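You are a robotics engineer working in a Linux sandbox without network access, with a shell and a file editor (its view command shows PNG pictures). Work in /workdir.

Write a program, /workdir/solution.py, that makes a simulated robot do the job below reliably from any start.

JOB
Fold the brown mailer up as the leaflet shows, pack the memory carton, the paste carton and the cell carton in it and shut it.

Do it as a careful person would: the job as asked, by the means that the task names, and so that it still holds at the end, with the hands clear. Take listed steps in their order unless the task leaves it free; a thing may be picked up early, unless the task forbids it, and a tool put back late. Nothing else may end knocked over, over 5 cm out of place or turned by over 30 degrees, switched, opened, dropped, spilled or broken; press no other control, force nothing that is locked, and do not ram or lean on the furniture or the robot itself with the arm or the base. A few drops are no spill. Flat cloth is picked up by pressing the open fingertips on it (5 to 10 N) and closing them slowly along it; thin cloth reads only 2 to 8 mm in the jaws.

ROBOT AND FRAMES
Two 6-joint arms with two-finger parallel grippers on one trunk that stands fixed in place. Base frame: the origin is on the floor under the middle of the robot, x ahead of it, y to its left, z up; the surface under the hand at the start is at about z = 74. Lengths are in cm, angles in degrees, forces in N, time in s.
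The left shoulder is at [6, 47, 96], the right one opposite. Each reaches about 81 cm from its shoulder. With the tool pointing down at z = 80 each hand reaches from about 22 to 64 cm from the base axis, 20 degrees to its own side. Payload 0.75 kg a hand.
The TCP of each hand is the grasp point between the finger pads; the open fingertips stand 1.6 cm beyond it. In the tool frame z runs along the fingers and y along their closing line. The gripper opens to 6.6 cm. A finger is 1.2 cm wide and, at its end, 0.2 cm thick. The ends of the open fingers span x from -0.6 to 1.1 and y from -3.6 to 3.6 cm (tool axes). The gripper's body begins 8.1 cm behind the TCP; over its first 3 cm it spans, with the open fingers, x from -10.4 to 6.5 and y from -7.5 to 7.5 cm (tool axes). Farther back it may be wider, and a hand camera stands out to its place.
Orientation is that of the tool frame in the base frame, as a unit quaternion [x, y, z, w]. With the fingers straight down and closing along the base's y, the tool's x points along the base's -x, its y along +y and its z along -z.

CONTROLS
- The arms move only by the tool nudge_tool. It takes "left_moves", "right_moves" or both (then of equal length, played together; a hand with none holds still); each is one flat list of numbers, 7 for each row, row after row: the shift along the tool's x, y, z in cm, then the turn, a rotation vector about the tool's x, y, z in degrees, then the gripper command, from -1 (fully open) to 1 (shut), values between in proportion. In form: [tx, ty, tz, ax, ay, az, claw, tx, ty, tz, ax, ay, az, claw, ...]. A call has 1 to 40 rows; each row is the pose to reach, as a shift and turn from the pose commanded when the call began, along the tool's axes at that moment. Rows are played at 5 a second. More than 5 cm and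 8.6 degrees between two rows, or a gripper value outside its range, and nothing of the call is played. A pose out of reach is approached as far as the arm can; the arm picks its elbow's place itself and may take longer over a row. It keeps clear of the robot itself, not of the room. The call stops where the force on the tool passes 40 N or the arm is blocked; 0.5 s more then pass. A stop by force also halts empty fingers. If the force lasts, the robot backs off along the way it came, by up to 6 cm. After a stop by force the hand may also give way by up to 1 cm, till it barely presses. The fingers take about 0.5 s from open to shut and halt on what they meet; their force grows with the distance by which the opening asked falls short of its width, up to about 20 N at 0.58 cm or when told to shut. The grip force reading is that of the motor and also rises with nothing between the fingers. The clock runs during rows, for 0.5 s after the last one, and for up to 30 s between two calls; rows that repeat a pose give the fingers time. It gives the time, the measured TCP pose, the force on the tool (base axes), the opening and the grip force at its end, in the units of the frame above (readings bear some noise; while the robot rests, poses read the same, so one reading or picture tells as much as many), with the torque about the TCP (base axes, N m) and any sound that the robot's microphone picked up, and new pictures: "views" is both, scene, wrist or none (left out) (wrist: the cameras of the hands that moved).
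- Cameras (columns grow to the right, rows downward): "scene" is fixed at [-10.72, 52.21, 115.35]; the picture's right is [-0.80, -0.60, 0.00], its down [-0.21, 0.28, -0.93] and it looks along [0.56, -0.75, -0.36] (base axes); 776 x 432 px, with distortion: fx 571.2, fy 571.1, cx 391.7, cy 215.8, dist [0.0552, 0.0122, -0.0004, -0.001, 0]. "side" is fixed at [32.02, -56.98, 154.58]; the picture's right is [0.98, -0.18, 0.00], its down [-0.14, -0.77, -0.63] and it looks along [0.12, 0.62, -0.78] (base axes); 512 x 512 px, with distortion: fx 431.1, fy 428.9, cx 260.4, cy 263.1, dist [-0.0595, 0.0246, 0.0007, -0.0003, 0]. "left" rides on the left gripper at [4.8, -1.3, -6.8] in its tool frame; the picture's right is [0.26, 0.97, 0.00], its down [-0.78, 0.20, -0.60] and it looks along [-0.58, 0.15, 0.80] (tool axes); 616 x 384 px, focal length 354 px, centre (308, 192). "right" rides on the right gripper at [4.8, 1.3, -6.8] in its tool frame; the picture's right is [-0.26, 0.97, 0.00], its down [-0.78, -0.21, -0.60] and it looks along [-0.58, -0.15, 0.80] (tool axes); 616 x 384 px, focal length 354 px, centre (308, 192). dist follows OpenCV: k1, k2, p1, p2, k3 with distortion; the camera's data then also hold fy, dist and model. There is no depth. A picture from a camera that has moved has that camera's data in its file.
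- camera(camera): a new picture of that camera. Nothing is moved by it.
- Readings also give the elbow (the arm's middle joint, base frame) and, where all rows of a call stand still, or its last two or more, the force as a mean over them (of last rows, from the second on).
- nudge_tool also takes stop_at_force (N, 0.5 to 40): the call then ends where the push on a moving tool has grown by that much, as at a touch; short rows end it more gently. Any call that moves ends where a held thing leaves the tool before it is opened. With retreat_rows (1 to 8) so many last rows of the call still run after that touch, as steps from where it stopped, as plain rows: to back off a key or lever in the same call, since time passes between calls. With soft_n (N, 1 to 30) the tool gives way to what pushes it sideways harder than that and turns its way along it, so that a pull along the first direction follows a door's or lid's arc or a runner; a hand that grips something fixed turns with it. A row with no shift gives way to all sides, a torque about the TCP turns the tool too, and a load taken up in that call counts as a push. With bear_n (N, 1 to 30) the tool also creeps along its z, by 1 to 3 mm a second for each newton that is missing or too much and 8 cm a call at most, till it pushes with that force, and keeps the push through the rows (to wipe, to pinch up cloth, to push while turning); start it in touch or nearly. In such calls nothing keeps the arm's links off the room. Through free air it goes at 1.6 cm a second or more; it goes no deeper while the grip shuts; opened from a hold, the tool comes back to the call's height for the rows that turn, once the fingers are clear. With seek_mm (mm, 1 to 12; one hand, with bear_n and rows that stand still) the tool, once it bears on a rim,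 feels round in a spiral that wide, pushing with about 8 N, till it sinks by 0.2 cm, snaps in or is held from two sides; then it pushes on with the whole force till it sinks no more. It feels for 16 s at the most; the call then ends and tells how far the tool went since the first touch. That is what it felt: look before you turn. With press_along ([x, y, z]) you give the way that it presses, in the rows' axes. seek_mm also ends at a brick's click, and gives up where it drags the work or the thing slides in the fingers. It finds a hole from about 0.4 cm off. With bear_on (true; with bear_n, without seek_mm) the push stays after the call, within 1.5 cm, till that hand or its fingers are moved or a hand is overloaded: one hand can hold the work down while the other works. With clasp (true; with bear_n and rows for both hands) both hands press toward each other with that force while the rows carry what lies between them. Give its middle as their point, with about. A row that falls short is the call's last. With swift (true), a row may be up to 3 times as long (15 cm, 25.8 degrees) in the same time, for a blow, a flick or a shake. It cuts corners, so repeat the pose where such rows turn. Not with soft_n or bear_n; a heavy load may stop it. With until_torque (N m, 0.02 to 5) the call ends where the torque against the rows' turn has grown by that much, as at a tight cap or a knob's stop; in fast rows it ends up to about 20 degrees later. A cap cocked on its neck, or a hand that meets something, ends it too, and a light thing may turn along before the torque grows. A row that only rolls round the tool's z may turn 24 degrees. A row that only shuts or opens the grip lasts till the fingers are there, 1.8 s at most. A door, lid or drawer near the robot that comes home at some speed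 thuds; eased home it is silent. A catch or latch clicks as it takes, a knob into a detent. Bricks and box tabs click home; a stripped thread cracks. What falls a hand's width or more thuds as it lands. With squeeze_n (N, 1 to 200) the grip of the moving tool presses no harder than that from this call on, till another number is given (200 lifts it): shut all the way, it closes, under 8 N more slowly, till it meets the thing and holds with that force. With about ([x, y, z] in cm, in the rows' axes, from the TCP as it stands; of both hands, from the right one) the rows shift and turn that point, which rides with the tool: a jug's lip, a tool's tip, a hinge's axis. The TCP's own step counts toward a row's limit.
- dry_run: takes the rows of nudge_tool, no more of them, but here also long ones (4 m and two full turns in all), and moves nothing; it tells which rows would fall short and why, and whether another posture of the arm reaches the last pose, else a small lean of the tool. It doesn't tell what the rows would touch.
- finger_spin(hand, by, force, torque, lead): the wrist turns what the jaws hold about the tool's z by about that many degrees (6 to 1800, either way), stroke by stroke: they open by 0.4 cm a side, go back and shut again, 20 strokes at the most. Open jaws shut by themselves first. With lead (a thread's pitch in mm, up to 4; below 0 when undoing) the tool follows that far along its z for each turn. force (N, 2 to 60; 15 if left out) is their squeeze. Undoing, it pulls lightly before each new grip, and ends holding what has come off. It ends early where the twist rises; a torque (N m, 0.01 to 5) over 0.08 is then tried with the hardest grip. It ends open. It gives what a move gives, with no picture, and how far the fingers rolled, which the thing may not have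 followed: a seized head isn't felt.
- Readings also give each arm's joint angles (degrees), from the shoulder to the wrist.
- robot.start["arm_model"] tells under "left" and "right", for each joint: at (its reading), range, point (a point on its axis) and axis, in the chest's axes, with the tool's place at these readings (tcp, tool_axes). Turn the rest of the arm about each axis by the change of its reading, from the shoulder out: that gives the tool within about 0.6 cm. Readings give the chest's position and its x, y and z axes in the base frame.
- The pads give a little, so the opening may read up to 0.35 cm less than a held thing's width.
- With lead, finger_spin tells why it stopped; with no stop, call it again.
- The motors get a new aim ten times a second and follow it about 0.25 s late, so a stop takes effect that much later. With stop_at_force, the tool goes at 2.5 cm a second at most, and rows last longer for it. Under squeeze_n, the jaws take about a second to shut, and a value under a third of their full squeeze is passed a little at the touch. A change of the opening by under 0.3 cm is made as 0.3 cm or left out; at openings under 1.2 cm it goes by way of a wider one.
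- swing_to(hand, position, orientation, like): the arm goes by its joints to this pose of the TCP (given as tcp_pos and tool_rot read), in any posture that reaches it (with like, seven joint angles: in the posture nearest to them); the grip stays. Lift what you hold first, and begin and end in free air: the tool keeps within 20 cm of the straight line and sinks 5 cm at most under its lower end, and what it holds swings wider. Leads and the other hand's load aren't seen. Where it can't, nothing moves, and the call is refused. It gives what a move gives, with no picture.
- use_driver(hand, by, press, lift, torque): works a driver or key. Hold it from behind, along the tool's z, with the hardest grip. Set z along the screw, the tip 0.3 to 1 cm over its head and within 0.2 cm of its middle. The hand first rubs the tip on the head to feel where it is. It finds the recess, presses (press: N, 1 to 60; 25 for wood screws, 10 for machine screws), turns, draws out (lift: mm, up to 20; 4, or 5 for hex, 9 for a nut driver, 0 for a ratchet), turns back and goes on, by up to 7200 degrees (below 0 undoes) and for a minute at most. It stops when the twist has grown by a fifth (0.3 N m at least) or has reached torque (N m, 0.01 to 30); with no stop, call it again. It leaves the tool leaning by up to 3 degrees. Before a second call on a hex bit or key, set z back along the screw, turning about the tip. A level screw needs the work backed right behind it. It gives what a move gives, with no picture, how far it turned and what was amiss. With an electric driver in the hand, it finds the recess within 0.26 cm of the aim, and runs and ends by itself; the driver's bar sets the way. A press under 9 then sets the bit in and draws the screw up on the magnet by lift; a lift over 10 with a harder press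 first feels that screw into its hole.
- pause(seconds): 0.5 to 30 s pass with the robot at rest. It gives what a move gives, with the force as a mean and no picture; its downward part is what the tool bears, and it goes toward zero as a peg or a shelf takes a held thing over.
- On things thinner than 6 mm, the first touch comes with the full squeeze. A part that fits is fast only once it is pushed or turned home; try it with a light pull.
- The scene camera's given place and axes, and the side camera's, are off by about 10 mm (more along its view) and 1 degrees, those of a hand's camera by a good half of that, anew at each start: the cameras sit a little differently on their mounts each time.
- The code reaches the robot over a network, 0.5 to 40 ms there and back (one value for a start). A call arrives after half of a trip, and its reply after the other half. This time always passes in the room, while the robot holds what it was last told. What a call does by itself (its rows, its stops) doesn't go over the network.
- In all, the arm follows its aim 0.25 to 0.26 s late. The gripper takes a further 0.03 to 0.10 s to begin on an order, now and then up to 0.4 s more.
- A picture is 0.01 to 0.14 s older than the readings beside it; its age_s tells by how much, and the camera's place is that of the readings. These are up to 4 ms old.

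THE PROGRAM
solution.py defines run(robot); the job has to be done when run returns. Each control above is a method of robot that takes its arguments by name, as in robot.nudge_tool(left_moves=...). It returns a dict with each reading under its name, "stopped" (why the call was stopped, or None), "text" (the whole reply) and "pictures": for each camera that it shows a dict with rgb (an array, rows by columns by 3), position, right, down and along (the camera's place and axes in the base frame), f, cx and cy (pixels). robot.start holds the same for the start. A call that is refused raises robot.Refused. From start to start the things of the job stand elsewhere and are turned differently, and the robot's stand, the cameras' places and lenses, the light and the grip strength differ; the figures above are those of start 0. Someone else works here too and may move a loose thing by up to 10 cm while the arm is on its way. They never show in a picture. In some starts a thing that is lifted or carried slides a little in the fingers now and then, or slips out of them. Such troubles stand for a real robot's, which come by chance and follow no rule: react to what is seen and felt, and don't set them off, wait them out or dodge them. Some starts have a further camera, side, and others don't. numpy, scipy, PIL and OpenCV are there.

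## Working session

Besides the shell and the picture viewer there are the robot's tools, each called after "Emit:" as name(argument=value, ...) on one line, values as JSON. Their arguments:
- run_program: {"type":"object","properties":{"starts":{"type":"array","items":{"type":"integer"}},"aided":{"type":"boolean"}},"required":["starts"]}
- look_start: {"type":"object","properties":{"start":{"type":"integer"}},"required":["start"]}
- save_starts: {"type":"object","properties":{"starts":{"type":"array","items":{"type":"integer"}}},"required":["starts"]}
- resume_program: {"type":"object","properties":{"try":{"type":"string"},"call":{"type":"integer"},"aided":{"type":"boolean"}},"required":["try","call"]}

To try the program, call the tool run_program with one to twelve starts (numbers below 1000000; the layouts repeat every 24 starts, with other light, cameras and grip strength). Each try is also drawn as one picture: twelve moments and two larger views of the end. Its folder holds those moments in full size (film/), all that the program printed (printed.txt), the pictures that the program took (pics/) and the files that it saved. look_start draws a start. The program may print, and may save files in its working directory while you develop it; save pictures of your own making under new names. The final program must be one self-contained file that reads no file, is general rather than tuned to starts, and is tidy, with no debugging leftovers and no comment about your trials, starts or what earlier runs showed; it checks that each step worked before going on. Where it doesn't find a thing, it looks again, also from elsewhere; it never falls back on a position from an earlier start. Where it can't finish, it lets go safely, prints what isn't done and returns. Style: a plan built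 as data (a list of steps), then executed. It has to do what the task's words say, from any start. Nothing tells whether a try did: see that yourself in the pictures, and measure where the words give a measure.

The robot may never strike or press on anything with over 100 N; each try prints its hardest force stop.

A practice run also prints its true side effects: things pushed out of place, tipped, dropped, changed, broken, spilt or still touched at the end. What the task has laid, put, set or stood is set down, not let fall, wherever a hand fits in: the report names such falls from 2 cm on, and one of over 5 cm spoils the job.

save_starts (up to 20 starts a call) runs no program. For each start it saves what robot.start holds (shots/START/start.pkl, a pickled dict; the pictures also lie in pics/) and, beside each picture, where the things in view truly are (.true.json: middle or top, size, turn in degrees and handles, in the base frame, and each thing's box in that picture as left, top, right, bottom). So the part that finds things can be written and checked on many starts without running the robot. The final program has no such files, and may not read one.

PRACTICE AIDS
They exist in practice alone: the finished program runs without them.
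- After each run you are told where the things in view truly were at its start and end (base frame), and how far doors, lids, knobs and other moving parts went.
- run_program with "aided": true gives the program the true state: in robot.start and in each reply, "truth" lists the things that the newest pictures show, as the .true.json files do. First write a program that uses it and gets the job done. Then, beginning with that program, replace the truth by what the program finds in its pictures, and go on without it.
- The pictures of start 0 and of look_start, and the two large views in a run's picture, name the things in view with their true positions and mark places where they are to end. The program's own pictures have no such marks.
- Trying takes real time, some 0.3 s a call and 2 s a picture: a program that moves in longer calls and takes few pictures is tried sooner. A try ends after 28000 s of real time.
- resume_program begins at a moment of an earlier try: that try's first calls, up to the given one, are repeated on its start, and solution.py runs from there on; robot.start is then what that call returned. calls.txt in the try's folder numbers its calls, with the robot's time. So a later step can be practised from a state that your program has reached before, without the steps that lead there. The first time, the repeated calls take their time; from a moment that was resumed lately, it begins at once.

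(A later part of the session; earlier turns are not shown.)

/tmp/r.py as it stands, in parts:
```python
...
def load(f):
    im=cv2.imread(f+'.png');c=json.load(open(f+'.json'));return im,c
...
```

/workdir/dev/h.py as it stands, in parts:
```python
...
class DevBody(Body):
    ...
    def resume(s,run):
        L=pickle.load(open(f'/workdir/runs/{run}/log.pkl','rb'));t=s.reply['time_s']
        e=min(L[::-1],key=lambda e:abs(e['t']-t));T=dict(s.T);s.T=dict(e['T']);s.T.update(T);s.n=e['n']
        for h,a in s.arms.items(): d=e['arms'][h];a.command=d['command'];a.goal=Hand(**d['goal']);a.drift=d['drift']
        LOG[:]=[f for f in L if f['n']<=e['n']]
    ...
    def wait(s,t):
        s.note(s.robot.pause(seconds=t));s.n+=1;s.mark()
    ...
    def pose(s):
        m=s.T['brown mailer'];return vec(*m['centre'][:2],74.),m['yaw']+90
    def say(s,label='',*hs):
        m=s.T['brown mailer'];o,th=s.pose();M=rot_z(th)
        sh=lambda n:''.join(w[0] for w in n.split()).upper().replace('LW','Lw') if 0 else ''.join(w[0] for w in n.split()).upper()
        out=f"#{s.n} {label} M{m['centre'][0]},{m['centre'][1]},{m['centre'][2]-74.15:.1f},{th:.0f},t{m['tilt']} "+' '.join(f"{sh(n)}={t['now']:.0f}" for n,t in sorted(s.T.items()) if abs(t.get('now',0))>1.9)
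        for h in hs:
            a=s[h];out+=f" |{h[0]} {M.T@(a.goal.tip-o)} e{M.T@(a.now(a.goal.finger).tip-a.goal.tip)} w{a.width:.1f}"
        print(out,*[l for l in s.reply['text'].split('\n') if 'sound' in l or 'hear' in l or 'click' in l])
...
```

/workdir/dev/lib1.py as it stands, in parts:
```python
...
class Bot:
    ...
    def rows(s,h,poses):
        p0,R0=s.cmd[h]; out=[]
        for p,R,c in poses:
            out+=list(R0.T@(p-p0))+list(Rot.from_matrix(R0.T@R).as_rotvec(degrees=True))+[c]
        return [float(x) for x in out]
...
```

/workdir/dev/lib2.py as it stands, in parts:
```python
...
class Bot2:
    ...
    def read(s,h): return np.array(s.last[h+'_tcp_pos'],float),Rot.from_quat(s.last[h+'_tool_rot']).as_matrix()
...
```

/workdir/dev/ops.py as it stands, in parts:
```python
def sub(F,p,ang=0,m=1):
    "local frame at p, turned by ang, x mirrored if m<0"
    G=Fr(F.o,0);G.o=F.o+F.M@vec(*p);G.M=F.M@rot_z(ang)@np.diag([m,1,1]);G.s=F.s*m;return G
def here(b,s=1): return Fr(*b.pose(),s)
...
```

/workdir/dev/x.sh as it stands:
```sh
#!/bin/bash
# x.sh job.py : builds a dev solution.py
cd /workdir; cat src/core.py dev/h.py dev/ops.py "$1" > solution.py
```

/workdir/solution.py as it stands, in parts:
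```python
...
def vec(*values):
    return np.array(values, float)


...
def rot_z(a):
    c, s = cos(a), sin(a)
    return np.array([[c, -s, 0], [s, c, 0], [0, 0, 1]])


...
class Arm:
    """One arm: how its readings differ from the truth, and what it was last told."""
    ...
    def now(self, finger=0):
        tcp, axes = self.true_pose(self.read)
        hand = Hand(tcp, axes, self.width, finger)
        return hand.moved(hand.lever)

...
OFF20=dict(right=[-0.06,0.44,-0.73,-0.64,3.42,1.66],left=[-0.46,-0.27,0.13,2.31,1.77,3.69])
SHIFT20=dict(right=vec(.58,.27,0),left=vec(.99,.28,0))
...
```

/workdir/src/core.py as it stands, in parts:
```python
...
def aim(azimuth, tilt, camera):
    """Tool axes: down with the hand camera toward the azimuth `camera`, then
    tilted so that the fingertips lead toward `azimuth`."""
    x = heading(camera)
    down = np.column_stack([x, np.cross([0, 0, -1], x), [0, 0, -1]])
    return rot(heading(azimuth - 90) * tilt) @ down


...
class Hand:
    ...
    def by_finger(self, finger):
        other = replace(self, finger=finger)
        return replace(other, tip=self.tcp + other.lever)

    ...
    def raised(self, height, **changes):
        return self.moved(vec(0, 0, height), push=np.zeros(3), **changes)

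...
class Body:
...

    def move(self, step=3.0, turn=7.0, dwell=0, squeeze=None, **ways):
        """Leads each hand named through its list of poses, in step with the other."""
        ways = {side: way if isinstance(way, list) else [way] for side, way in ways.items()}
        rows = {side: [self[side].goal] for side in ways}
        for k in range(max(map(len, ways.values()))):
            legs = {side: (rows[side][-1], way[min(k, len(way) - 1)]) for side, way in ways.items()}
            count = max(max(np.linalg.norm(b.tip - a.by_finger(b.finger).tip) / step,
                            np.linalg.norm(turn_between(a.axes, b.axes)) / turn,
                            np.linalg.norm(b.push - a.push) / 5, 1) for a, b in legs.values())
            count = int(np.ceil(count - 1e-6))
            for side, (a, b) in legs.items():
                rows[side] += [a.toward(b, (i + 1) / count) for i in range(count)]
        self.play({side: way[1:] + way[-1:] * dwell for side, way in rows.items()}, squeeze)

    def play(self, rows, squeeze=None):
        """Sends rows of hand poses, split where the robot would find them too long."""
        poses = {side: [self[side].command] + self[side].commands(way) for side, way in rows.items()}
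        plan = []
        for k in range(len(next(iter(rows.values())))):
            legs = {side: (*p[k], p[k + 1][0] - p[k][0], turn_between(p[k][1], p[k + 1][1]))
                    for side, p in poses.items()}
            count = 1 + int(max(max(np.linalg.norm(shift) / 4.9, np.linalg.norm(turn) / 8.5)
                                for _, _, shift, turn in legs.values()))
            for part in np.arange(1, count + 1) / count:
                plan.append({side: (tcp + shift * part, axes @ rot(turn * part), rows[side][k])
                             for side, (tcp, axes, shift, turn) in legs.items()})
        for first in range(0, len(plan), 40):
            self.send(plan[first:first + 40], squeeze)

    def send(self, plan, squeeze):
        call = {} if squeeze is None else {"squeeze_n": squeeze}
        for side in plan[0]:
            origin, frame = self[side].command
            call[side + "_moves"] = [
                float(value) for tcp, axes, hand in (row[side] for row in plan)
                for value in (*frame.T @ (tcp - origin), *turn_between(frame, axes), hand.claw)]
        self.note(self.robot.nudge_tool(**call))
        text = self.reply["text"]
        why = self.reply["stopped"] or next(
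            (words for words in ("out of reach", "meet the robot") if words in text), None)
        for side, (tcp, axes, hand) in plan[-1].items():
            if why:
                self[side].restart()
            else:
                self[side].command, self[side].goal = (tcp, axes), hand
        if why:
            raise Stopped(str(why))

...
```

Emit:
resume_program(try="024_start20", call=11, aided=true)

```text
start 20: the program ran to its end; ended at 34 s after 8 calls; force stops 0; side effects: wj mailer left roll is still touched; wj mailer left inner is still touched; picture: runs/025_start20/film.png
truly, at the start (base frame, cm): brown mailer middle [34.5, -7.5, 74.1], turned -103.0 degrees; memory carton middle [42.7, 19.2, 74.8], turned -171.0 degrees; brown mailer inside top [34.9, -7.6, 74.3], turned -103.0 degrees; paste carton middle [67.5, 13.2, 74.9], turned 131.0 degrees; cell carton middle [48.7, 9.3, 74.8], turned 88.0 degrees; brown mailer back wall middle [42.6, -9.3, 74.1], turned to -0.0 degrees (shut 90.0, open 0.0); brown mailer front wall middle [26.5, -5.7, 74.1], turned to 0.0 degrees (shut 90.0, open 0.0); brown mailer right outer wall middle [31.9, -19.3, 74.1], turned to -0.0 degrees (shut 90.0, open 0.0); brown mailer right back ear middle [40.1, -19.8, 74.1], turned to 0.0 degrees (shut 90.0, open 0.0); brown mailer right front ear middle [24.2, -16.3, 74.1], turned to -0.0 degrees (shut 90.0, open 0.0); brown mailer right wall top middle [31.2, -22.7, 74.1], turned to -0.0 degrees (shut 90.0, open 0.0); brown mailer left outer wall middle [37.1, 4.2, 74.1], turned to -0.0 degrees (shut 90.0, open 0.0); brown mailer left back ear middle [44.8, 1.2, 74.1], turned to 0.0 degrees (shut 90.0, open 0.0); brown mailer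 left front ear middle [28.9, 4.7, 74.1], turned to -0.0 degrees (shut 90.0, open 0.0); brown mailer lid middle [50.6, -11.1, 74.1], turned to -0.0 degrees (shut 90.0, open 0.0); brown mailer right inner wall middle [30.4, -26.0, 74.1], turned to -0.0 degrees (shut 90.0, open 0.0)
truly, at the end (base frame, cm): brown mailer middle [34.2, -12.6, 74.2], turned -109.0 degrees; memory carton middle [42.7, 19.2, 74.8], turned -171.0 degrees; brown mailer inside top [34.6, -12.7, 74.3], turned -109.0 degrees; paste carton middle [67.5, 13.2, 74.9], turned 131.0 degrees; cell carton middle [48.7, 9.3, 74.8], turned 88.0 degrees; brown mailer left inner wall middle [40.2, 5.3, 74.2], turned to 0.8 degrees (shut 90.0, open 0.0); brown mailer left wall top middle [39.1, 2.1, 74.1], turned to -0.5 degrees (shut 90.0, open 0.0); brown mailer left outer wall middle [38.0, -1.2, 74.2], turned to -0.0 degrees (shut 90.0, open 0.0); brown mailer left front ear middle [29.9, 0.2, 74.2], turned to 0.2 degrees (shut 90.0, open 0.0); brown mailer left back ear middle [45.4, -5.0, 74.2], turned to 0.2 degrees (shut 90.0, open 0.0); brown mailer right inner wall middle [28.4, -29.8, 76.1], turned to 38.7 degrees (shut 90.0, open 0.0); brown mailer right wall top middle [29.2, -27.2, 74.2], turned to 0.9 degrees (shut 90.0, open 0.0); brown mailer right outer wall middle [30.3, -23.9, 74.2], turned to 0.0 degrees (shut 90.0, open 0.0); brown mailer right back ear middle [38.5, -25.4, 74.2], turned to 0.1 degrees (shut 90.0, open 0.0); brown mailer front wall middle [26.4, -9.9, 74.2], turned to 0.1 degrees (shut 90.0, open 0.0); brown mailer left lid wing middle [53.0, -8.4, 74.2], turned to 0.2 degrees (shut 90.0, open 0.0)
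truly, parts that move: brown mailer back wall turns from 90 (shut) to 0 (open) degrees: -0 at the start, -0 to 0.1 on the way, -0 at the end; brown mailer front wall turns from 90 (shut) to 0 (open) degrees: 0 at the start, 0 to 0.1 on the way, 0.1 at the end; brown mailer right outer wall turns from 90 (shut) to 0 (open) degrees: -0 at the start, -0.2 to 2.5 on the way, 0 at the end; brown mailer right back ear turns from 90 (shut) to 0 (open) degrees: 0 at the start, 0 to 0.1 on the way, 0.1 at the end; brown mailer right front ear turns from 90 (shut) to 0 (open) degrees: -0 at the start, -0 to -0 on the way, 0 at the end; brown mailer right wall top turns from 90 (shut) to 0 (open) degrees: -0 at the start, -0.3 to 12.3 on the way, 0.9 at the end; brown mailer left outer wall turns from 90 (shut) to 0 (open) degrees: -0 at the start, -0.1 to 0.5 on the way, -0 at the end; brown mailer left back ear turns from 90 (shut) to 0 (open) degrees: 0 at the start, 0 to 0.2 on the way, 0.2 at the end
#12 carried M34.5,-12.9,0.0,-19,t0 RIW=77 RWT=10
#15 rel M34.2,-12.6,0.0,-19,t0 RIW=39
FAILED the left arm can't reach [37.   3.1 74.3]
#19 fail M34.2,-12.6,0.0,-19,t0 RIW=39 |l [-2.5 15.7  0.3] e[-0.1  0.2  0. ] w6.0 |r [  2.9 -18.2  13.9] e[0.  0.2 0.5] w4.0
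```

```bash
cd /workdir && python3 - <<'E'
s=open('/tmp/j.py').read().split('\n')
s=[s[0],"    b.resume('025_start20')"]+s[7:]
open('/tmp/j.py','w').write('\n'.join(s))
E
dev/x.sh /tmp/j.py; head -4 /tmp/j.py; python3 dev/fake2.py 20 025 15 | grep -v '^#' | cut -c1-150
```

```text
def job(b):
    b.resume('025_start20')
    G=sub(here(b,-1),(21.39,3.5,0),-90,1);scoop(b,'right',G,5.63,50)
    F=here(b,-1);FL=here(b,1);b.move(right=b['right'].goal.raised(5))
```

Emit:
resume_program(try="025_start20", call=15, aided=true)

```text
start 20: the program ran to its end; ended at 54 s after 17 calls; force stops 0; side effects: wj mailer is still touched; picture: runs/026_start20/film.png
truly, at the start (base frame, cm): brown mailer middle [34.5, -7.5, 74.1], turned -103.0 degrees; memory carton middle [42.7, 19.2, 74.8], turned -171.0 degrees; brown mailer inside top [34.9, -7.6, 74.3], turned -103.0 degrees; paste carton middle [67.5, 13.2, 74.9], turned 131.0 degrees; cell carton middle [48.7, 9.3, 74.8], turned 88.0 degrees; brown mailer back wall middle [42.6, -9.3, 74.1], turned to -0.0 degrees (shut 90.0, open 0.0); brown mailer front wall middle [26.5, -5.7, 74.1], turned to 0.0 degrees (shut 90.0, open 0.0); brown mailer right outer wall middle [31.9, -19.3, 74.1], turned to -0.0 degrees (shut 90.0, open 0.0); brown mailer right back ear middle [40.1, -19.8, 74.1], turned to 0.0 degrees (shut 90.0, open 0.0); brown mailer right front ear middle [24.2, -16.3, 74.1], turned to -0.0 degrees (shut 90.0, open 0.0); brown mailer right wall top middle [31.2, -22.7, 74.1], turned to -0.0 degrees (shut 90.0, open 0.0); brown mailer left outer wall middle [37.1, 4.2, 74.1], turned to -0.0 degrees (shut 90.0, open 0.0); brown mailer left back ear middle [44.8, 1.2, 74.1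], turned to 0.0 degrees (shut 90.0, open 0.0); brown mailer left front ear middle [28.9, 4.7, 74.1], turned to -0.0 degrees (shut 90.0, open 0.0); brown mailer lid middle [50.6, -11.1, 74.1], turned to -0.0 degrees (shut 90.0, open 0.0); brown mailer right inner wall middle [30.4, -26.0, 74.1], turned to -0.0 degrees (shut 90.0, open 0.0)
truly, at the end (base frame, cm): brown mailer middle [34.6, -12.3, 74.1], turned -106.0 degrees; memory carton middle [42.7, 19.2, 74.8], turned -171.0 degrees; brown mailer inside top [35.0, -12.4, 74.3], turned -106.0 degrees; paste carton middle [67.5, 13.2, 74.9], turned 131.0 degrees; cell carton middle [48.7, 9.3, 74.8], turned 88.0 degrees; brown mailer left outer wall middle [37.9, -0.8, 74.1], turned to 0.0 degrees (shut 90.0, open 0.0); brown mailer front wall middle [26.6, -10.0, 74.2], turned to 0.0 degrees (shut 90.0, open 0.0); brown mailer left front ear middle [29.7, 0.3, 74.2], turned to 0.2 degrees (shut 90.0, open 0.0); brown mailer left wall top middle [38.9, 2.6, 74.2], turned to 0.5 degrees (shut 90.0, open 0.0); brown mailer back wall middle [42.6, -14.6, 74.2], turned to 0.0 degrees (shut 90.0, open 0.0); brown mailer left back ear middle [45.4, -4.2, 74.2], turned to 0.2 degrees (shut 90.0, open 0.0); brown mailer left inner wall middle [39.8, 5.9, 74.2], turned to 0.4 degrees (shut 90.0, open 0.0); brown mailer right lid wing middle [47.6, -26.5, 74.2], turned to 0.2 degrees (shut 90.0, open 0.0); brown mailer lid middle [50.4, -16.8, 74.2], turned to -0.0 degrees (shut 90.0, open 0.0); brown mailer right front ear middle [23.8, -20.4, 74.2], turned to 0.3 degrees (shut 90.0, open 0.0); brown mailer right outer wall middle [31.3, -23.8, 74.2], turned to 0.7 degrees (shut 90.0, open 0.0)
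truly, parts that move: brown mailer back wall turns from 90 (shut) to 0 (open) degrees: -0 at the start, -0 to 0.1 on the way, 0 at the end; brown mailer front wall turns from 90 (shut) to 0 (open) degrees: 0 at the start, 0 to 0.1 on the way, 0 at the end; brown mailer right outer wall turns from 90 (shut) to 0 (open) degrees: -0 at the start, -0.1 to 1.6 on the way, 0.7 at the end; brown mailer right back ear turns from 90 (shut) to 0 (open) degrees: 0 at the start, 0 to 0.3 on the way, 0.3 at the end; brown mailer right front ear turns from 90 (shut) to 0 (open) degrees: -0 at the start, -0 to 0.3 on the way, 0.3 at the end; brown mailer right wall top turns from 90 (shut) to 0 (open) degrees: -0 at the start, -0 to 11.9 on the way, 0.9 at the end; brown mailer left outer wall turns from 90 (shut) to 0 (open) degrees: -0 at the start, -0 to 0.5 on the way, 0 at the end; brown mailer left back ear turns from 90 (shut) to 0 (open) degrees: 0 at the start, 0 to 0.2 on the way, 0.2 at the end
#20 scoop w0=5.97 M34.5,-12.7,0.0,-19,t0 RIW=39 |r [20.7 -3.5  0.3] e[ 0.7 -0.6  0.4] w0.2
#21 rest M34.2,-12.5,0.0,-19,t0 RIW=38
#27 in M34.6,-12.3,-0.1,-16,t0 RIW=38 |r [24.8 -7.1  0.3] e[ 0.1 -0.2 -0.1] w6.6
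#28 lift M34.6,-12.3,-0.1,-16,t0 RIW=38 |r [21.7 -6.5  5.4] e[-0.2  0.1 -0.4] w6.6
#30 45 M34.6,-12.3,-0.1,-16,t0 RIW=38 |r [16.8 -6.2 12.4] e[-0.1  0.  -0.3] w6.6
```

```bash
cd /workdir && ls runs/026_start20/film runs/026_start20/pics; cat runs/026_start20/calls.txt | head -9; python3 - <<'E'
import pickle
L=pickle.load(open('runs/026_start20/log.pkl','rb'))
for e in L:
    if 17<=e['n']<=21: print(e['n'],e['t'],e['r']['right_grip_width'],e['r']['right_gripper_force'],e['r']['right_wrist_force'],e['r']['right_joint angles'],e['T'].get('tuck flap',{}).get('now'))
E
```

```text
runs/026_start20/film:
00_20s.png
01_25s.png
02_25s.png
03_30s.png
04_38s.png
05_45s.png
06_45s.png
07_50s.png
08_52s.png
09_54s.png
10_54s.png
11_54s.png

runs/026_start20/pics:
039_scene.json
039_scene.png
041_scene.json
041_scene.png
042_side.json
042_side.png
1 2.5 s nudge_tool
2 3.4 s nudge_tool
3 5.3 s nudge_tool
4 7.2 s nudge_tool
5 9.2 s nudge_tool
6 10.5 s nudge_tool
7 13.3 s nudge_tool
8 15.0 s nudge_tool
9 16.7 s nudge_tool
17 30.5 6.59 0.1 [2.2, 1.2, 3.3] [24.3, 54.0, 0.0, 58.8, 3.2, 66.4, -49.5] -0.0
18 32.4 6.48 0.1 [-7.3, -2.9, 17.4] [24.7, 55.3, 0.0, 59.2, 2.0, 64.7, -49.0] -0.0
19 34.3 5.97 2.8 [11.6, 4.8, 7.1] [24.6, 54.9, 0.0, 59.9, 2.1, 64.0, -49.1] 0.2
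20 37.7 0.24 0.1 [0.8, 2.0, 3.6] [41.9, 43.7, 0.0, 98.8, -75.6, 38.3, 33.9] 0.3
21 39.0 6.56 0.0 [7.5, 5.7, -5.7] [41.5, 37.3, 0.0, 98.9, -74.0, 40.3, 26.4] 0.3
```

```bash
cd /workdir && python3 - <<'E'
s=open('src/core.py').read()
s=s.replace("def move(self, step=3.0, turn=7.0, dwell=0, squeeze=None, **ways):","def move(self, step=3.0, turn=7.0, dwell=0, squeeze=None, swift=False, **ways):")
s=s.replace("for side, way in rows.items()}, squeeze)\n\n    def play(self, rows, squeeze=None):","for side, way in rows.items()}, squeeze, swift)\n\n    def play(self, rows, squeeze=None, swift=False):")
s=s.replace("""                                for _, _, shift, turn in legs.values()))""","""                                for _, _, shift, turn in legs.values()) / (3 if swift else 1))""")
s=s.replace("self.send(plan[first:first + 40], squeeze)","self.send(plan[first:first + 40], options)")
s=s.replace("""        for first in range(0, len(plan), 40):""","""        options = {name: value for name, value in (("squeeze_n", squeeze), ("swift", swift)) if value}
        for first in range(0, len(plan), 40):""")
s=s.replace("""    def send(self, plan, squeeze):
        call = {} if squeeze is None else {"squeeze_n": squeeze}
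""","""    def send(self, plan, options):
        call = dict(options)
""")
open('src/core.py','w').write(s)
E
cat > /tmp/j.py <<'E'
def job(b):
    b.resume('026_start20');h='right';L=5.63
    def S(a,w,z=0,F=0,shut=False): return G((0,-.37,.3+z),aim(90,a,180),w,-1,(0,0,-F),shut)
    G=sub(here(b,-1),(21.39,3.5,0),-90,1);t0=b.reply['time_s']
    try: b.move(turn=20,swift=True,right=S(35,6,F=8,shut=True))
    except Stopped as e: print(e)
    b.say(f'swift {b.reply["time_s"]-t0:.1f}',h)
    for i in range(3): b.wait(.5);b.say('w',h)
    g=replace(b[h].goal.by_finger(1),width=6.6,shut=False)
    b.move(squeeze=200,right=[g.raised(1),g.raised(1),g.raised(3)]);b.say('rest')
    G=sub(here(b,-1),(21.39,3.5,0),-90,1)
    b.move(right=[S(-3,6.6,4),S(-3,6.6,1.5)]);b.move(step=.3,dwell=2,right=[S(-3,6.6,.6),S(-3,6.6,F=12)])
    b.move(dwell=6,squeeze=10,right=S(-3,6,F=12,shut=True));b.say('sq',h)
    for i in range(6): b.wait(1);b.say('w',h)
E
dev/x.sh /tmp/j.py;  python3 dev/fake2.py 20 026 19 | grep -v '^#' | cut -c1-150
```

```text
FAKE WARN right [ 53.1 -22.3  76.5] [ 36.6  41.7  93.  -48.7  33.2   3.9]
```

Emit:
resume_program(try="026_start20", call=4, aided=true)

```text
start 20: the program ran to its end; ended at 14 s after 5 calls; force stops 0; side effects: none; picture: runs/027_start20/film.png
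truly, at the start (base frame, cm): brown mailer middle [34.5, -7.5, 74.1], turned -103.0 degrees; memory carton middle [42.7, 19.2, 74.8], turned -171.0 degrees; brown mailer inside top [34.9, -7.6, 74.3], turned -103.0 degrees; paste carton middle [67.5, 13.2, 74.9], turned 131.0 degrees; cell carton middle [48.7, 9.3, 74.8], turned 88.0 degrees; brown mailer back wall middle [42.6, -9.3, 74.1], turned to -0.0 degrees (shut 90.0, open 0.0); brown mailer front wall middle [26.5, -5.7, 74.1], turned to 0.0 degrees (shut 90.0, open 0.0); brown mailer right outer wall middle [31.9, -19.3, 74.1], turned to -0.0 degrees (shut 90.0, open 0.0); brown mailer right back ear middle [40.1, -19.8, 74.1], turned to 0.0 degrees (shut 90.0, open 0.0); brown mailer right front ear middle [24.2, -16.3, 74.1], turned to -0.0 degrees (shut 90.0, open 0.0); brown mailer right wall top middle [31.2, -22.7, 74.1], turned to -0.0 degrees (shut 90.0, open 0.0); brown mailer left outer wall middle [37.1, 4.2, 74.1], turned to -0.0 degrees (shut 90.0, open 0.0); brown mailer left back ear middle [44.8, 1.2, 74.1], turned to 0.0 degrees (shut 90.0, open 0.0); brown mailer left front ear middle [28.9, 4.7, 74.1], turned to -0.0 degrees (shut 90.0, open 0.0); brown mailer lid middle [50.6, -11.1, 74.1], turned to -0.0 degrees (shut 90.0, open 0.0); brown mailer right inner wall middle [30.4, -26.0, 74.1], turned to -0.0 degrees (shut 90.0, open 0.0)
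truly, at the end (base frame, cm): brown mailer middle [37.6, -13.0, 74.2], turned -15.0 degrees; memory carton middle [40.9, 23.8, 74.8], turned -172.0 degrees; brown mailer inside top [37.7, -12.6, 74.3], turned -15.0 degrees; paste carton middle [67.5, 13.2, 74.9], turned 131.0 degrees; cell carton middle [41.0, 18.6, 74.8], turned 46.0 degrees; brown mailer right inner wall middle [55.8, -17.7, 74.7], turned to 11.3 degrees (shut 90.0, open 0.0); brown mailer right wall top middle [52.5, -16.9, 74.2], turned to -1.4 degrees (shut 90.0, open 0.0); brown mailer right outer wall middle [49.2, -16.0, 74.2], turned to -0.0 degrees (shut 90.0, open 0.0); brown mailer right back ear middle [50.0, -7.8, 74.2], turned to 0.1 degrees (shut 90.0, open 0.0); brown mailer right front ear middle [45.9, -23.6, 74.2], turned to 0.1 degrees (shut 90.0, open 0.0); brown mailer right lid wing middle [51.4, 0.4, 74.2], turned to 0.0 degrees (shut 90.0, open 0.0); brown mailer back wall middle [39.6, -4.9, 74.2], turned to -0.0 degrees (shut 90.0, open 0.0); brown mailer front wall middle [35.5, -21.0, 74.2], turned to -0.0 degrees (shut 90.0, open 0.0); brown mailer lid middle [41.7, 2.9, 74.2], turned to 0.0 degrees (shut 90.0, open 0.0); brown mailer tuck flap middle [43.6, 10.5, 74.2], turned to 0.0 degrees (shut 90.0, open 0.0); brown mailer left back ear middle [29.2, -2.4, 74.2], turned to 0.1 degrees (shut 90.0, open 0.0)
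truly, parts that move: brown mailer back wall turns from 90 (shut) to 0 (open) degrees: -0 at the start, -0 to -0 on the way, -0 at the end; brown mailer front wall turns from 90 (shut) to 0 (open) degrees: 0 at the start, 0 to 0 on the way, -0 at the end; brown mailer right outer wall turns from 90 (shut) to 0 (open) degrees: -0 at the start, -0.2 to -0 on the way, -0 at the end; brown mailer right back ear turns from 90 (shut) to 0 (open) degrees: 0 at the start, 0 to 0.1 on the way, 0.1 at the end; brown mailer right front ear turns from 90 (shut) to 0 (open) degrees: -0 at the start, -0 to 0.1 on the way, 0.1 at the end; brown mailer right wall top turns from 90 (shut) to 0 (open) degrees: -0 at the start, -1.4 to 0.7 on the way, -1.4 at the end; brown mailer left outer wall turns from 90 (shut) to 0 (open) degrees: -0 at the start, -0 to -0 on the way, -0 at the end; brown mailer left back ear turns from 90 (shut) to 0 (open) degrees: 0 at the start, 0 to 0.1 on the way, 0.1 at the end
#5 swift 2.2 M37.4,-12.8,0.0,75,t0 RIW=34 |r [  1.5 -17.    0.3] e[0.5 0.9 0.2] w5.7
#6 w M37.5,-12.9,0.0,75,t0 RIW=34 |r [  1.6 -16.9   0.3] e[0.6 0.8 0.2] w5.7
#7 w M37.5,-12.9,0.0,75,t0 RIW=34 |r [  1.6 -16.9   0.3] e[0.6 0.8 0.2] w5.7
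#8 w M37.5,-12.9,0.0,75,t0 RIW=34 |r [  1.6 -16.9   0.3] e[0.6 0.8 0.2] w5.7
#9 rest M37.6,-13.0,0.0,75,t0 RIW=11
FAILED the right arm can't reach [49.8 -3.1 77.9]
#9 fail M37.6,-13.0,0.0,75,t0 RIW=11 |l [35.8  9.7 29.5] e[ 0. -0.  0.] w6.6 |r [  1.6 -16.7   3.3] e[ 0.3  0.1 -0.2] w6.6
```

```bash
cd /workdir && cat > /tmp/q.py <<'E'
exec(open('/workdir/solution.py').read())
np.set_printoptions(precision=2)
for run,ns in(('024',(2,3,4,5)),('026',(17,18,19,20))):
    L=pickle.load(open(f'/workdir/runs/{run}_start20/log.pkl','rb'))
    for e in L:
        if e['n'] in ns:
            a=Arm('right',e['r']);a.offset=vec(*OFF20['right']);a.shift=SHIFT20['right']
            m=e['T']['brown mailer'];o=vec(*m['centre'][:2],74);M=rot_z(m['yaw']+90)
            print(run,e['n'],[M.T@(a.now(f).tip-o) for f in(1,-1)],a.width,M.T@a.now().axes[:,2],M.T@a.force)
E
python3 /tmp/q.py
```

```text
024 2 [array([  2.44, -15.5 ,   1.98]), array([  2.43, -22.08,   1.6 ])] 6.59 [-0.    0.06 -1.  ] [1.62 0.99 3.3 ]
024 3 [array([  2.18, -15.89,   0.33]), array([  2.25, -22.47,   0.02])] 6.59 [-0.    0.05 -1.  ] [-0.16  0.68 15.  ]
024 4 [array([  2.19, -16.04,   0.3 ]), array([  2.27, -21.78,   0.06])] 5.75 [-0.01  0.04 -1.  ] [-6.5  -7.86 14.1 ]
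024 5 [array([  1.98, -15.83,   0.45]), array([  2.  , -20.04,   4.36])] 5.75 [-0.03 -0.68 -0.73] [ -5.49 -13.58  17.  ]
026 17 [array([20.97, -3.44,  1.75]), array([27.55, -3.42,  1.37])] 6.59 [-0.06  0.   -1.  ] [1.69 1.85 3.3 ]
026 18 [array([21.02, -3.58,  0.24]), array([27.5 , -3.54, -0.05])] 6.48 [-0.04 -0.01 -1.  ] [-5.96 -5.12 17.4 ]
026 19 [array([21.07, -3.63,  0.26]), array([27.04, -3.6 ,  0.01])] 5.97 [-0.04 -0.   -1.  ] [9.41 8.32 7.1 ]
026 20 [array([21.45, -4.07,  0.74]), array([21.61, -4.08,  0.92])] 0.24 [ 0.73 -0.02 -0.69] [0.11 2.15 3.6 ]
```

Emit:
resume_program(try="026_start20", call=19, aided=true)

```text
start 20: the program ran to its end; ended at 55 s after 14 calls; force stops 0; side effects: wj mailer lid is still touched; wj mailer flap is still touched; picture: runs/028_start20/film.png
truly, at the start (base frame, cm): brown mailer middle [34.5, -7.5, 74.1], turned -103.0 degrees; memory carton middle [42.7, 19.2, 74.8], turned -171.0 degrees; brown mailer inside top [34.9, -7.6, 74.3], turned -103.0 degrees; paste carton middle [67.5, 13.2, 74.9], turned 131.0 degrees; cell carton middle [48.7, 9.3, 74.8], turned 88.0 degrees; brown mailer back wall middle [42.6, -9.3, 74.1], turned to -0.0 degrees (shut 90.0, open 0.0); brown mailer front wall middle [26.5, -5.7, 74.1], turned to 0.0 degrees (shut 90.0, open 0.0); brown mailer right outer wall middle [31.9, -19.3, 74.1], turned to -0.0 degrees (shut 90.0, open 0.0); brown mailer right back ear middle [40.1, -19.8, 74.1], turned to 0.0 degrees (shut 90.0, open 0.0); brown mailer right front ear middle [24.2, -16.3, 74.1], turned to -0.0 degrees (shut 90.0, open 0.0); brown mailer right wall top middle [31.2, -22.7, 74.1], turned to -0.0 degrees (shut 90.0, open 0.0); brown mailer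 left outer wall middle [37.1, 4.2, 74.1], turned to -0.0 degrees (shut 90.0, open 0.0); brown mailer left back ear middle [44.8, 1.2, 74.1], turned to 0.0 degrees (shut 90.0, open 0.0); brown mailer left front ear middle [28.9, 4.7, 74.1], turned to -0.0 degrees (shut 90.0, open 0.0); brown mailer lid middle [50.6, -11.1, 74.1], turned to -0.0 degrees (shut 90.0, open 0.0); brown mailer right inner wall middle [30.4, -26.0, 74.1], turned to -0.0 degrees (shut 90.0, open 0.0)
truly, at the end (base frame, cm): brown mailer middle [34.2, -12.6, 74.2], turned -109.0 degrees; memory carton middle [42.7, 19.2, 74.8], turned -171.0 degrees; brown mailer inside top [34.6, -12.7, 74.3], turned -109.0 degrees; paste carton middle [67.5, 13.2, 74.9], turned 131.0 degrees; cell carton middle [48.7, 9.3, 74.8], turned 88.0 degrees; brown mailer tuck flap middle [57.2, -20.4, 74.2], turned to 1.1 degrees (shut 90.0, open 0.0); brown mailer lid middle [49.8, -17.9, 74.1], turned to -0.0 degrees (shut 90.0, open 0.0); brown mailer right lid wing middle [46.6, -27.4, 74.2], turned to 0.2 degrees (shut 90.0, open 0.0); brown mailer left lid wing middle [53.0, -8.4, 74.2], turned to 0.2 degrees (shut 90.0, open 0.0); brown mailer back wall middle [42.1, -15.3, 74.2], turned to -0.0 degrees (shut 90.0, open 0.0); brown mailer right back ear middle [38.5, -25.4, 74.2], turned to 0.1 degrees (shut 90.0, open 0.0); brown mailer left back ear middle [45.4, -5.0, 74.2], turned to 0.2 degrees (shut 90.0, open 0.0); brown mailer right outer wall middle [30.4, -24.0, 74.2], turned to 0.0 degrees (shut 90.0, open 0.0); brown mailer right wall top middle [29.3, -27.3, 74.2], turned to 0.8 degrees (shut 90.0, open 0.0); brown mailer right inner wall middle [28.4, -29.8, 76.1], turned to 38.4 degrees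 (shut 90.0, open 0.0); brown mailer left outer wall middle [38.1, -1.2, 74.2], turned to 0.0 degrees (shut 90.0, open 0.0)
truly, parts that move: brown mailer back wall turns from 90 (shut) to 0 (open) degrees: -0 at the start, -0 to 0.1 on the way, -0 at the end; brown mailer front wall turns from 90 (shut) to 0 (open) degrees: 0 at the start, 0 to 0.1 on the way, 0.1 at the end; brown mailer right outer wall turns from 90 (shut) to 0 (open) degrees: -0 at the start, -0.1 to 1.6 on the way, 0 at the end; brown mailer right back ear turns from 90 (shut) to 0 (open) degrees: 0 at the start, 0 to 0.1 on the way, 0.1 at the end; brown mailer right front ear turns from 90 (shut) to 0 (open) degrees: -0 at the start, -0 to -0 on the way, 0 at the end; brown mailer right wall top turns from 90 (shut) to 0 (open) degrees: -0 at the start, -0 to 11.9 on the way, 0.8 at the end; brown mailer left outer wall turns from 90 (shut) to 0 (open) degrees: -0 at the start, -0 to 0.5 on the way, 0 at the end; brown mailer left back ear turns from 90 (shut) to 0 (open) degrees: 0 at the start, 0 to 0.2 on the way, 0.2 at the end
#20 swift 1.7 M34.5,-12.7,0.0,-19,t0 RIW=39 |r [20.9 -3.4  0.3] e[ 0.2 -0.1  0.2] w3.6
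#21 w M34.5,-12.7,0.0,-19,t0 RIW=39 |r [20.9 -3.4  0.3] e[ 0.7 -0.1  0.6] w2.1
#22 w M34.5,-12.7,0.0,-19,t0 RIW=39 |r [20.9 -3.4  0.3] e[ 1.6 -0.1  1.1] w0.0
#23 w M34.5,-12.7,0.0,-19,t0 RIW=39 |r [20.9 -3.4  0.3] e[ 1.6 -0.1  1.1] w0.0
#24 rest M34.1,-12.5,0.0,-19,t0 RIW=38
#27 sq M34.2,-12.6,0.0,-19,t0 RIW=38 |r [20.9 -3.4  0.3] e[ 0.1 -0.  -0. ] w6.1
#28 w M34.2,-12.6,0.0,-19,t0 RIW=38 |r [20.9 -3.4  0.3] e[ 0.1 -0.  -0. ] w6.1
#29 w M34.2,-12.6,0.0,-19,t0 RIW=38 |r [20.9 -3.4  0.3] e[ 0.1 -0.  -0. ] w6.1
#30 w M34.2,-12.6,0.0,-19,t0 RIW=38 |r [20.9 -3.4  0.3] e[ 0.1 -0.  -0. ] w6.1
#31 w M34.2,-12.6,0.0,-19,t0 RIW=38 |r [20.9 -3.4  0.3] e[ 0.1 -0.  -0. ] w6.1
#32 w M34.2,-12.6,0.0,-19,t0 RIW=38 |r [20.9 -3.4  0.3] e[ 0.1 -0.  -0. ] w6.0
#33 w M34.2,-12.6,0.0,-19,t0 RIW=38 |r [20.9 -3.4  0.3] e[ 0.1 -0.  -0. ] w6.0
```

```bash
cd /workdir && cat > /tmp/j.py <<'E'
def job(b):
    b.resume('028_start20');h='right';L=5.63
    def S(a,w,z=0,F=0,shut=False): return G((0,-.37,.3+z),aim(90,a,180),w,-1,(0,0,-F),shut)
    G=sub(here(b,-1),(21.39,3.5,0),-90,1)
    def tips(): 
        o,th=b.pose();print('   ',b.reply['time_s'],b.T['tuck flap']['now'],[(rot_z(th).T@(b[h].now(f).tip-o)).round(2).tolist() for f in(1,-1)],b[h].width,b.reply['right_gripper_force'],rot_z(th).T@b[h].force)
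    tips()
    for sq in (10,20):
        for a in (2,7,12,18,25):
            try: b.move(right=S(a,6,F=12,shut=True))
            except Stopped as e: print(e)
            tips()
            if b[h].width<5: break
        g=replace(b[h].goal.by_finger(1),width=6.6,shut=False)
        b.move(squeeze=200,right=[g.raised(1),g.raised(1),g.raised(3)]);b.say('rest')
        if sq==20: break
        G=sub(here(b,-1),(21.39,3.5,0),-90,1)
        b.move(right=[S(-3,6.6,4),S(-3,6.6,1.5)]);b.move(step=.3,dwell=2,right=[S(-3,6.6,.6),S(-3,6.6,F=15)])
        b.move(dwell=3,squeeze=200,right=S(-3,6,F=15,shut=True));tips()
E
dev/x.sh /tmp/j.py;  python3 dev/fake2.py 20 028 27 | grep -v '^[# ]' | cut -c1-150
```

```text
(no output)
```

Emit:
resume_program(try="028_start20", call=27, aided=true)

```text
start 20: the program ran to its end; ended at 58 s after 9 calls; force stops 0; side effects: none; picture: runs/029_start20/film.png
truly, at the start (base frame, cm): brown mailer middle [34.5, -7.5, 74.1], turned -103.0 degrees; memory carton middle [42.7, 19.2, 74.8], turned -171.0 degrees; brown mailer inside top [34.9, -7.6, 74.3], turned -103.0 degrees; paste carton middle [67.5, 13.2, 74.9], turned 131.0 degrees; cell carton middle [48.7, 9.3, 74.8], turned 88.0 degrees; brown mailer back wall middle [42.6, -9.3, 74.1], turned to -0.0 degrees (shut 90.0, open 0.0); brown mailer front wall middle [26.5, -5.7, 74.1], turned to 0.0 degrees (shut 90.0, open 0.0); brown mailer right outer wall middle [31.9, -19.3, 74.1], turned to -0.0 degrees (shut 90.0, open 0.0); brown mailer right back ear middle [40.1, -19.8, 74.1], turned to 0.0 degrees (shut 90.0, open 0.0); brown mailer right front ear middle [24.2, -16.3, 74.1], turned to -0.0 degrees (shut 90.0, open 0.0); brown mailer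 right wall top middle [31.2, -22.7, 74.1], turned to -0.0 degrees (shut 90.0, open 0.0); brown mailer left outer wall middle [37.1, 4.2, 74.1], turned to -0.0 degrees (shut 90.0, open 0.0); brown mailer left back ear middle [44.8, 1.2, 74.1], turned to 0.0 degrees (shut 90.0, open 0.0); brown mailer left front ear middle [28.9, 4.7, 74.1], turned to -0.0 degrees (shut 90.0, open 0.0); brown mailer lid middle [50.6, -11.1, 74.1], turned to -0.0 degrees (shut 90.0, open 0.0); brown mailer right inner wall middle [30.4, -26.0, 74.1], turned to -0.0 degrees (shut 90.0, open 0.0)
truly, at the end (base frame, cm): brown mailer middle [29.6, -10.4, 74.2], turned -112.0 degrees; memory carton middle [42.7, 19.2, 74.8], turned -171.0 degrees; brown mailer inside top [29.9, -10.5, 74.3], turned -112.0 degrees; paste carton middle [67.5, 13.2, 74.9], turned 131.0 degrees; cell carton middle [48.7, 9.3, 74.8], turned 88.0 degrees; brown mailer tuck flap middle [52.0, -19.3, 74.2], turned to 0.1 degrees (shut 90.0, open 0.0); brown mailer lid middle [44.8, -16.5, 74.2], turned to -0.2 degrees (shut 90.0, open 0.0); brown mailer right lid wing middle [41.1, -25.7, 74.2], turned to 0.9 degrees (shut 90.0, open 0.0); brown mailer left lid wing middle [48.5, -7.2, 74.2], turned to 0.6 degrees (shut 90.0, open 0.0); brown mailer back wall middle [37.3, -13.4, 74.2], turned to 0.0 degrees (shut 90.0, open 0.0); brown mailer right back ear middle [33.2, -23.4, 74.2], turned to 0.1 degrees (shut 90.0, open 0.0); brown mailer left back ear middle [41.1, -3.4, 74.2], turned to 0.3 degrees (shut 90.0, open 0.0); brown mailer right outer wall middle [25.1, -21.5, 74.2], turned to -0.1 degrees (shut 90.0, open 0.0); brown mailer right wall top middle [23.8, -24.8, 74.2], turned to 0.3 degrees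 (shut 90.0, open 0.0); brown mailer left outer wall middle [34.0, 0.8, 74.2], turned to -0.0 degrees (shut 90.0, open 0.0); brown mailer right inner wall middle [22.8, -27.3, 76.0], turned to 37.1 degrees (shut 90.0, open 0.0)
truly, parts that move: brown mailer back wall turns from 90 (shut) to 0 (open) degrees: -0 at the start, -0.1 to -0 on the way, 0 at the end; brown mailer front wall turns from 90 (shut) to 0 (open) degrees: 0 at the start, 0 to 0 on the way, 0 at the end; brown mailer right outer wall turns from 90 (shut) to 0 (open) degrees: -0 at the start, -0.1 to -0 on the way, -0.1 at the end; brown mailer right back ear turns from 90 (shut) to 0 (open) degrees: 0 at the start, 0 to 0.1 on the way, 0.1 at the end; brown mailer right front ear turns from 90 (shut) to 0 (open) degrees: -0 at the start, -0 to -0 on the way, -0 at the end; brown mailer right wall top turns from 90 (shut) to 0 (open) degrees: -0 at the start, -0 to 0.9 on the way, 0.3 at the end; brown mailer left outer wall turns from 90 (shut) to 0 (open) degrees: -0 at the start, -0 to 0.2 on the way, -0 at the end; brown mailer left back ear turns from 90 (shut) to 0 (open) degrees: 0 at the start, 0 to 0.3 on the way, 0.3 at the end
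    46.3 1.1 [[20.93, -3.48, 0.27], [27.03, -3.4, 0.02]] 6.1 10.0 [ 8.2  8.1 11.8]
    47.0 5.7 [[20.95, -3.49, 0.26], [27.03, -3.42, 0.45]] 6.08 9.1 [9.3 8.1 9.7]
    47.7 10.8 [[20.94, -3.48, 0.3], [26.95, -3.42, 0.97]] 6.05 8.5 [8.3 7.2 9.5]
    49.2 0.7 [[21.18, -3.58, 0.32], [25.24, -3.6, 1.09]] 4.13 0.1 [2.4 2.8 9.3]
#31 rest M33.8,-12.4,0.0,-19,t0 RIW=38
    55.5 0.0 [[26.76, -3.16, 0.26], [26.76, -3.16, 0.26]] 0.0 15.7 [ 6.6  4.9 11.9]
    56.2 0.1 [[26.73, -3.31, 0.29], [26.73, -3.31, 0.29]] 0.0 16.1 [12.2  9.6  6.6]
#36 rest M29.6,-10.4,0.0,-22,t0 RIW=37
```

```bash
cd /workdir && cat > /tmp/j.py <<'E'
def job(b):
    b.resume('028_start20');h='right';L=5.63
    def S(a,w,z=0,F=0,shut=False): return G((0,y,.3+z),aim(90,a,180),w,-1,(0,0,-F),shut)
    def tips(): 
        o,th=b.pose();print('   ',b.reply['time_s'],o[0],b.T['tuck flap']['now'],[(rot_z(th).T@(b[h].now(f).tip-o)).round(2)[::2].tolist() for f in(1,-1)],b[h].width,b.reply['right_gripper_force'],rot_z(th).T@b[h].force,b.reply['stopped'])
    for y,sq,F in ((-.37,3,16),(.15,6,16)):
        G=sub(here(b,-1),(21.39,3.5,0),-90,1)
        b.move(right=[S(-3,6.6,4),S(-3,6.6,1.5)]);b.move(step=.3,dwell=2,right=[S(-3,6.6,.6),S(-3,6.6,F=F)])
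        b.move(dwell=6,squeeze=sq,right=S(-3,L-y,F=F,shut=True));tips()
        for a in (6,8,10,12,14,16,23,30):
            try: b.move(right=S(a,L-y,F=F,shut=True))
            except Stopped as e: pass
            tips()
            if b[h].width<5: break
        g=replace(b[h].goal.by_finger(1),width=6.6,shut=False)
        b.move(squeeze=200,right=[g.raised(1),g.raised(1),g.raised(3)]);b.say('rest')
E
dev/x.sh /tmp/j.py;  python3 dev/fake2.py 20 028 24 | grep -v '^[# ]' | cut -c1-150
```

```text
(no output)
```

Emit:
resume_program(try="028_start20", call=24, aided=true)

```text
start 20: the program ran to its end; ended at 64 s after 16 calls; force stops 0; side effects: none; picture: runs/030_start20/film.png
truly, at the start (base frame, cm): brown mailer middle [34.5, -7.5, 74.1], turned -103.0 degrees; memory carton middle [42.7, 19.2, 74.8], turned -171.0 degrees; brown mailer inside top [34.9, -7.6, 74.3], turned -103.0 degrees; paste carton middle [67.5, 13.2, 74.9], turned 131.0 degrees; cell carton middle [48.7, 9.3, 74.8], turned 88.0 degrees; brown mailer back wall middle [42.6, -9.3, 74.1], turned to -0.0 degrees (shut 90.0, open 0.0); brown mailer front wall middle [26.5, -5.7, 74.1], turned to 0.0 degrees (shut 90.0, open 0.0); brown mailer right outer wall middle [31.9, -19.3, 74.1], turned to -0.0 degrees (shut 90.0, open 0.0); brown mailer right back ear middle [40.1, -19.8, 74.1], turned to 0.0 degrees (shut 90.0, open 0.0); brown mailer right front ear middle [24.2, -16.3, 74.1], turned to -0.0 degrees (shut 90.0, open 0.0); brown mailer right wall top middle [31.2, -22.7, 74.1], turned to -0.0 degrees (shut 90.0, open 0.0); brown mailer left outer wall middle [37.1, 4.2, 74.1], turned to -0.0 degrees (shut 90.0, open 0.0); brown mailer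 left back ear middle [44.8, 1.2, 74.1], turned to 0.0 degrees (shut 90.0, open 0.0); brown mailer left front ear middle [28.9, 4.7, 74.1], turned to -0.0 degrees (shut 90.0, open 0.0); brown mailer lid middle [50.6, -11.1, 74.1], turned to -0.0 degrees (shut 90.0, open 0.0); brown mailer right inner wall middle [30.4, -26.0, 74.1], turned to -0.0 degrees (shut 90.0, open 0.0)
truly, at the end (base frame, cm): brown mailer middle [33.8, -12.2, 74.2], turned -110.0 degrees; memory carton middle [42.7, 19.2, 74.8], turned -171.0 degrees; brown mailer inside top [34.2, -12.3, 74.3], turned -110.0 degrees; paste carton middle [67.5, 13.2, 74.9], turned 131.0 degrees; cell carton middle [48.7, 9.3, 74.8], turned 88.0 degrees; brown mailer tuck flap middle [56.6, -20.4, 74.2], turned to 0.4 degrees (shut 90.0, open 0.0); brown mailer lid middle [49.3, -17.8, 74.2], turned to 0.0 degrees (shut 90.0, open 0.0); brown mailer right lid wing middle [45.8, -27.2, 74.2], turned to 0.2 degrees (shut 90.0, open 0.0); brown mailer left lid wing middle [52.6, -8.4, 74.2], turned to 0.4 degrees (shut 90.0, open 0.0); brown mailer back wall middle [41.6, -15.0, 74.2], turned to -0.0 degrees (shut 90.0, open 0.0); brown mailer right back ear middle [37.8, -25.1, 74.2], turned to 0.1 degrees (shut 90.0, open 0.0); brown mailer left back ear middle [45.1, -4.9, 74.2], turned to 0.4 degrees (shut 90.0, open 0.0); brown mailer right outer wall middle [29.7, -23.5, 74.2], turned to 0.0 degrees (shut 90.0, open 0.0); brown mailer right wall top middle [28.5, -26.8, 74.2], turned to 0.7 degrees (shut 90.0, open 0.0); brown mailer right inner wall middle [27.6, -29.3, 76.1], turned to 38.1 degrees (shut 90.0, open 0.0); brown mailer left outer wall middle [37.9, -0.9, 74.2], turned to 0.1 degrees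 (shut 90.0, open 0.0)
truly, parts that move: brown mailer back wall turns from 90 (shut) to 0 (open) degrees: -0 at the start, -0 to -0 on the way, -0 at the end; brown mailer front wall turns from 90 (shut) to 0 (open) degrees: 0 at the start, 0 to 0 on the way, 0 at the end; brown mailer right outer wall turns from 90 (shut) to 0 (open) degrees: -0 at the start, -0 to -0 on the way, 0 at the end; brown mailer right back ear turns from 90 (shut) to 0 (open) degrees: 0 at the start, 0 to 0.1 on the way, 0.1 at the end; brown mailer right front ear turns from 90 (shut) to 0 (open) degrees: -0 at the start, -0 to -0 on the way, -0 at the end; brown mailer right wall top turns from 90 (shut) to 0 (open) degrees: -0 at the start, -0 to 0.9 on the way, 0.7 at the end; brown mailer left outer wall turns from 90 (shut) to 0 (open) degrees: -0 at the start, -0 to 0.2 on the way, 0.1 at the end; brown mailer left back ear turns from 90 (shut) to 0 (open) degrees: 0 at the start, 0 to 0.4 on the way, 0.4 at the end
    46.5 34.2 1.2 [[20.79, 0.24], [27.04, 0.02]] 6.26 3.5 [ 3.   3.8 15.5] None
    47.4 34.2 9.5 [[20.78, 0.27], [26.99, 0.87]] 6.24 3.2 [ 7.7  6.2 13.9] None
    49.3 34.4 0.4 [[20.71, 0.28], [25.13, 0.81]] 4.46 1.5 [ 1.   2.  16.7] None
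#30 rest M34.0,-12.5,0.0,-19,t0 RIW=38
    56.4 34.1 0.5 [[21.35, 0.25], [27.04, 0.03]] 5.7 6.2 [ 6.5  6.2 15.2] None
    57.3 34.1 8.5 [[21.34, 0.28], [26.99, 0.82]] 5.67 5.0 [ 8.7  7.9 13.1] None
    58.0 34.1 10.3 [[21.32, 0.27], [26.91, 1.0]] 5.64 4.7 [10.8  8.7 12.4] None
    58.7 34.1 11.7 [[21.32, 0.3], [26.89, 1.19]] 5.64 5.2 [10.8  9.1 11.7] None
    59.5 34.1 13.1 [[21.32, 0.27], [26.86, 1.34]] 5.64 4.4 [11.   9.2 11.7] None
    60.4 34.1 14.8 [[21.29, 0.31], [26.79, 1.56]] 5.64 4.3 [10.1  6.1 10.7] None
    62.5 34.4 0.2 [[21.35, 0.3], [23.85, 0.9]] 2.57 0.0 [-0.9  0.1 14.1] None
#40 rest M33.8,-12.2,0.0,-20,t0 RIW=38
```

```bash
cd /workdir && python3 - <<'E'
s=open('/tmp/j.py').read()
s=s.replace("for y,sq,F in ((-.37,3,16),(.15,6,16)):","for y,sq,F,sw in ((.1,9,20,False),(.1,9,20,True),(.1,14,26,True)):")
s=s.replace("for a in (6,8,10,12,14,16,23,30):","for a in (40,):").replace("try: b.move(right=S(a,L-y,F=F,shut=True))","try: b.move(swift=sw,turn=22 if sw else 7.5,right=S(a,L-y,F=F,shut=True))")
s+="        if b.T['tuck flap']['now']>10: break\n"
open('/tmp/j.py','w').write(s)
E
dev/x.sh /tmp/j.py;  python3 dev/fake2.py 20 028 24 | grep -v '^[# ]' | cut -c1-150
```

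```text
FAKE WARN right [ 51.  -22.6  74.1] [ 38.3  43.3  96.3 -54.2  32.8  15.2]
FAKE WARN right [ 50.2 -22.8  73. ] [ 38.3  43.9  96.7 -51.8  32.4  15.2]
```

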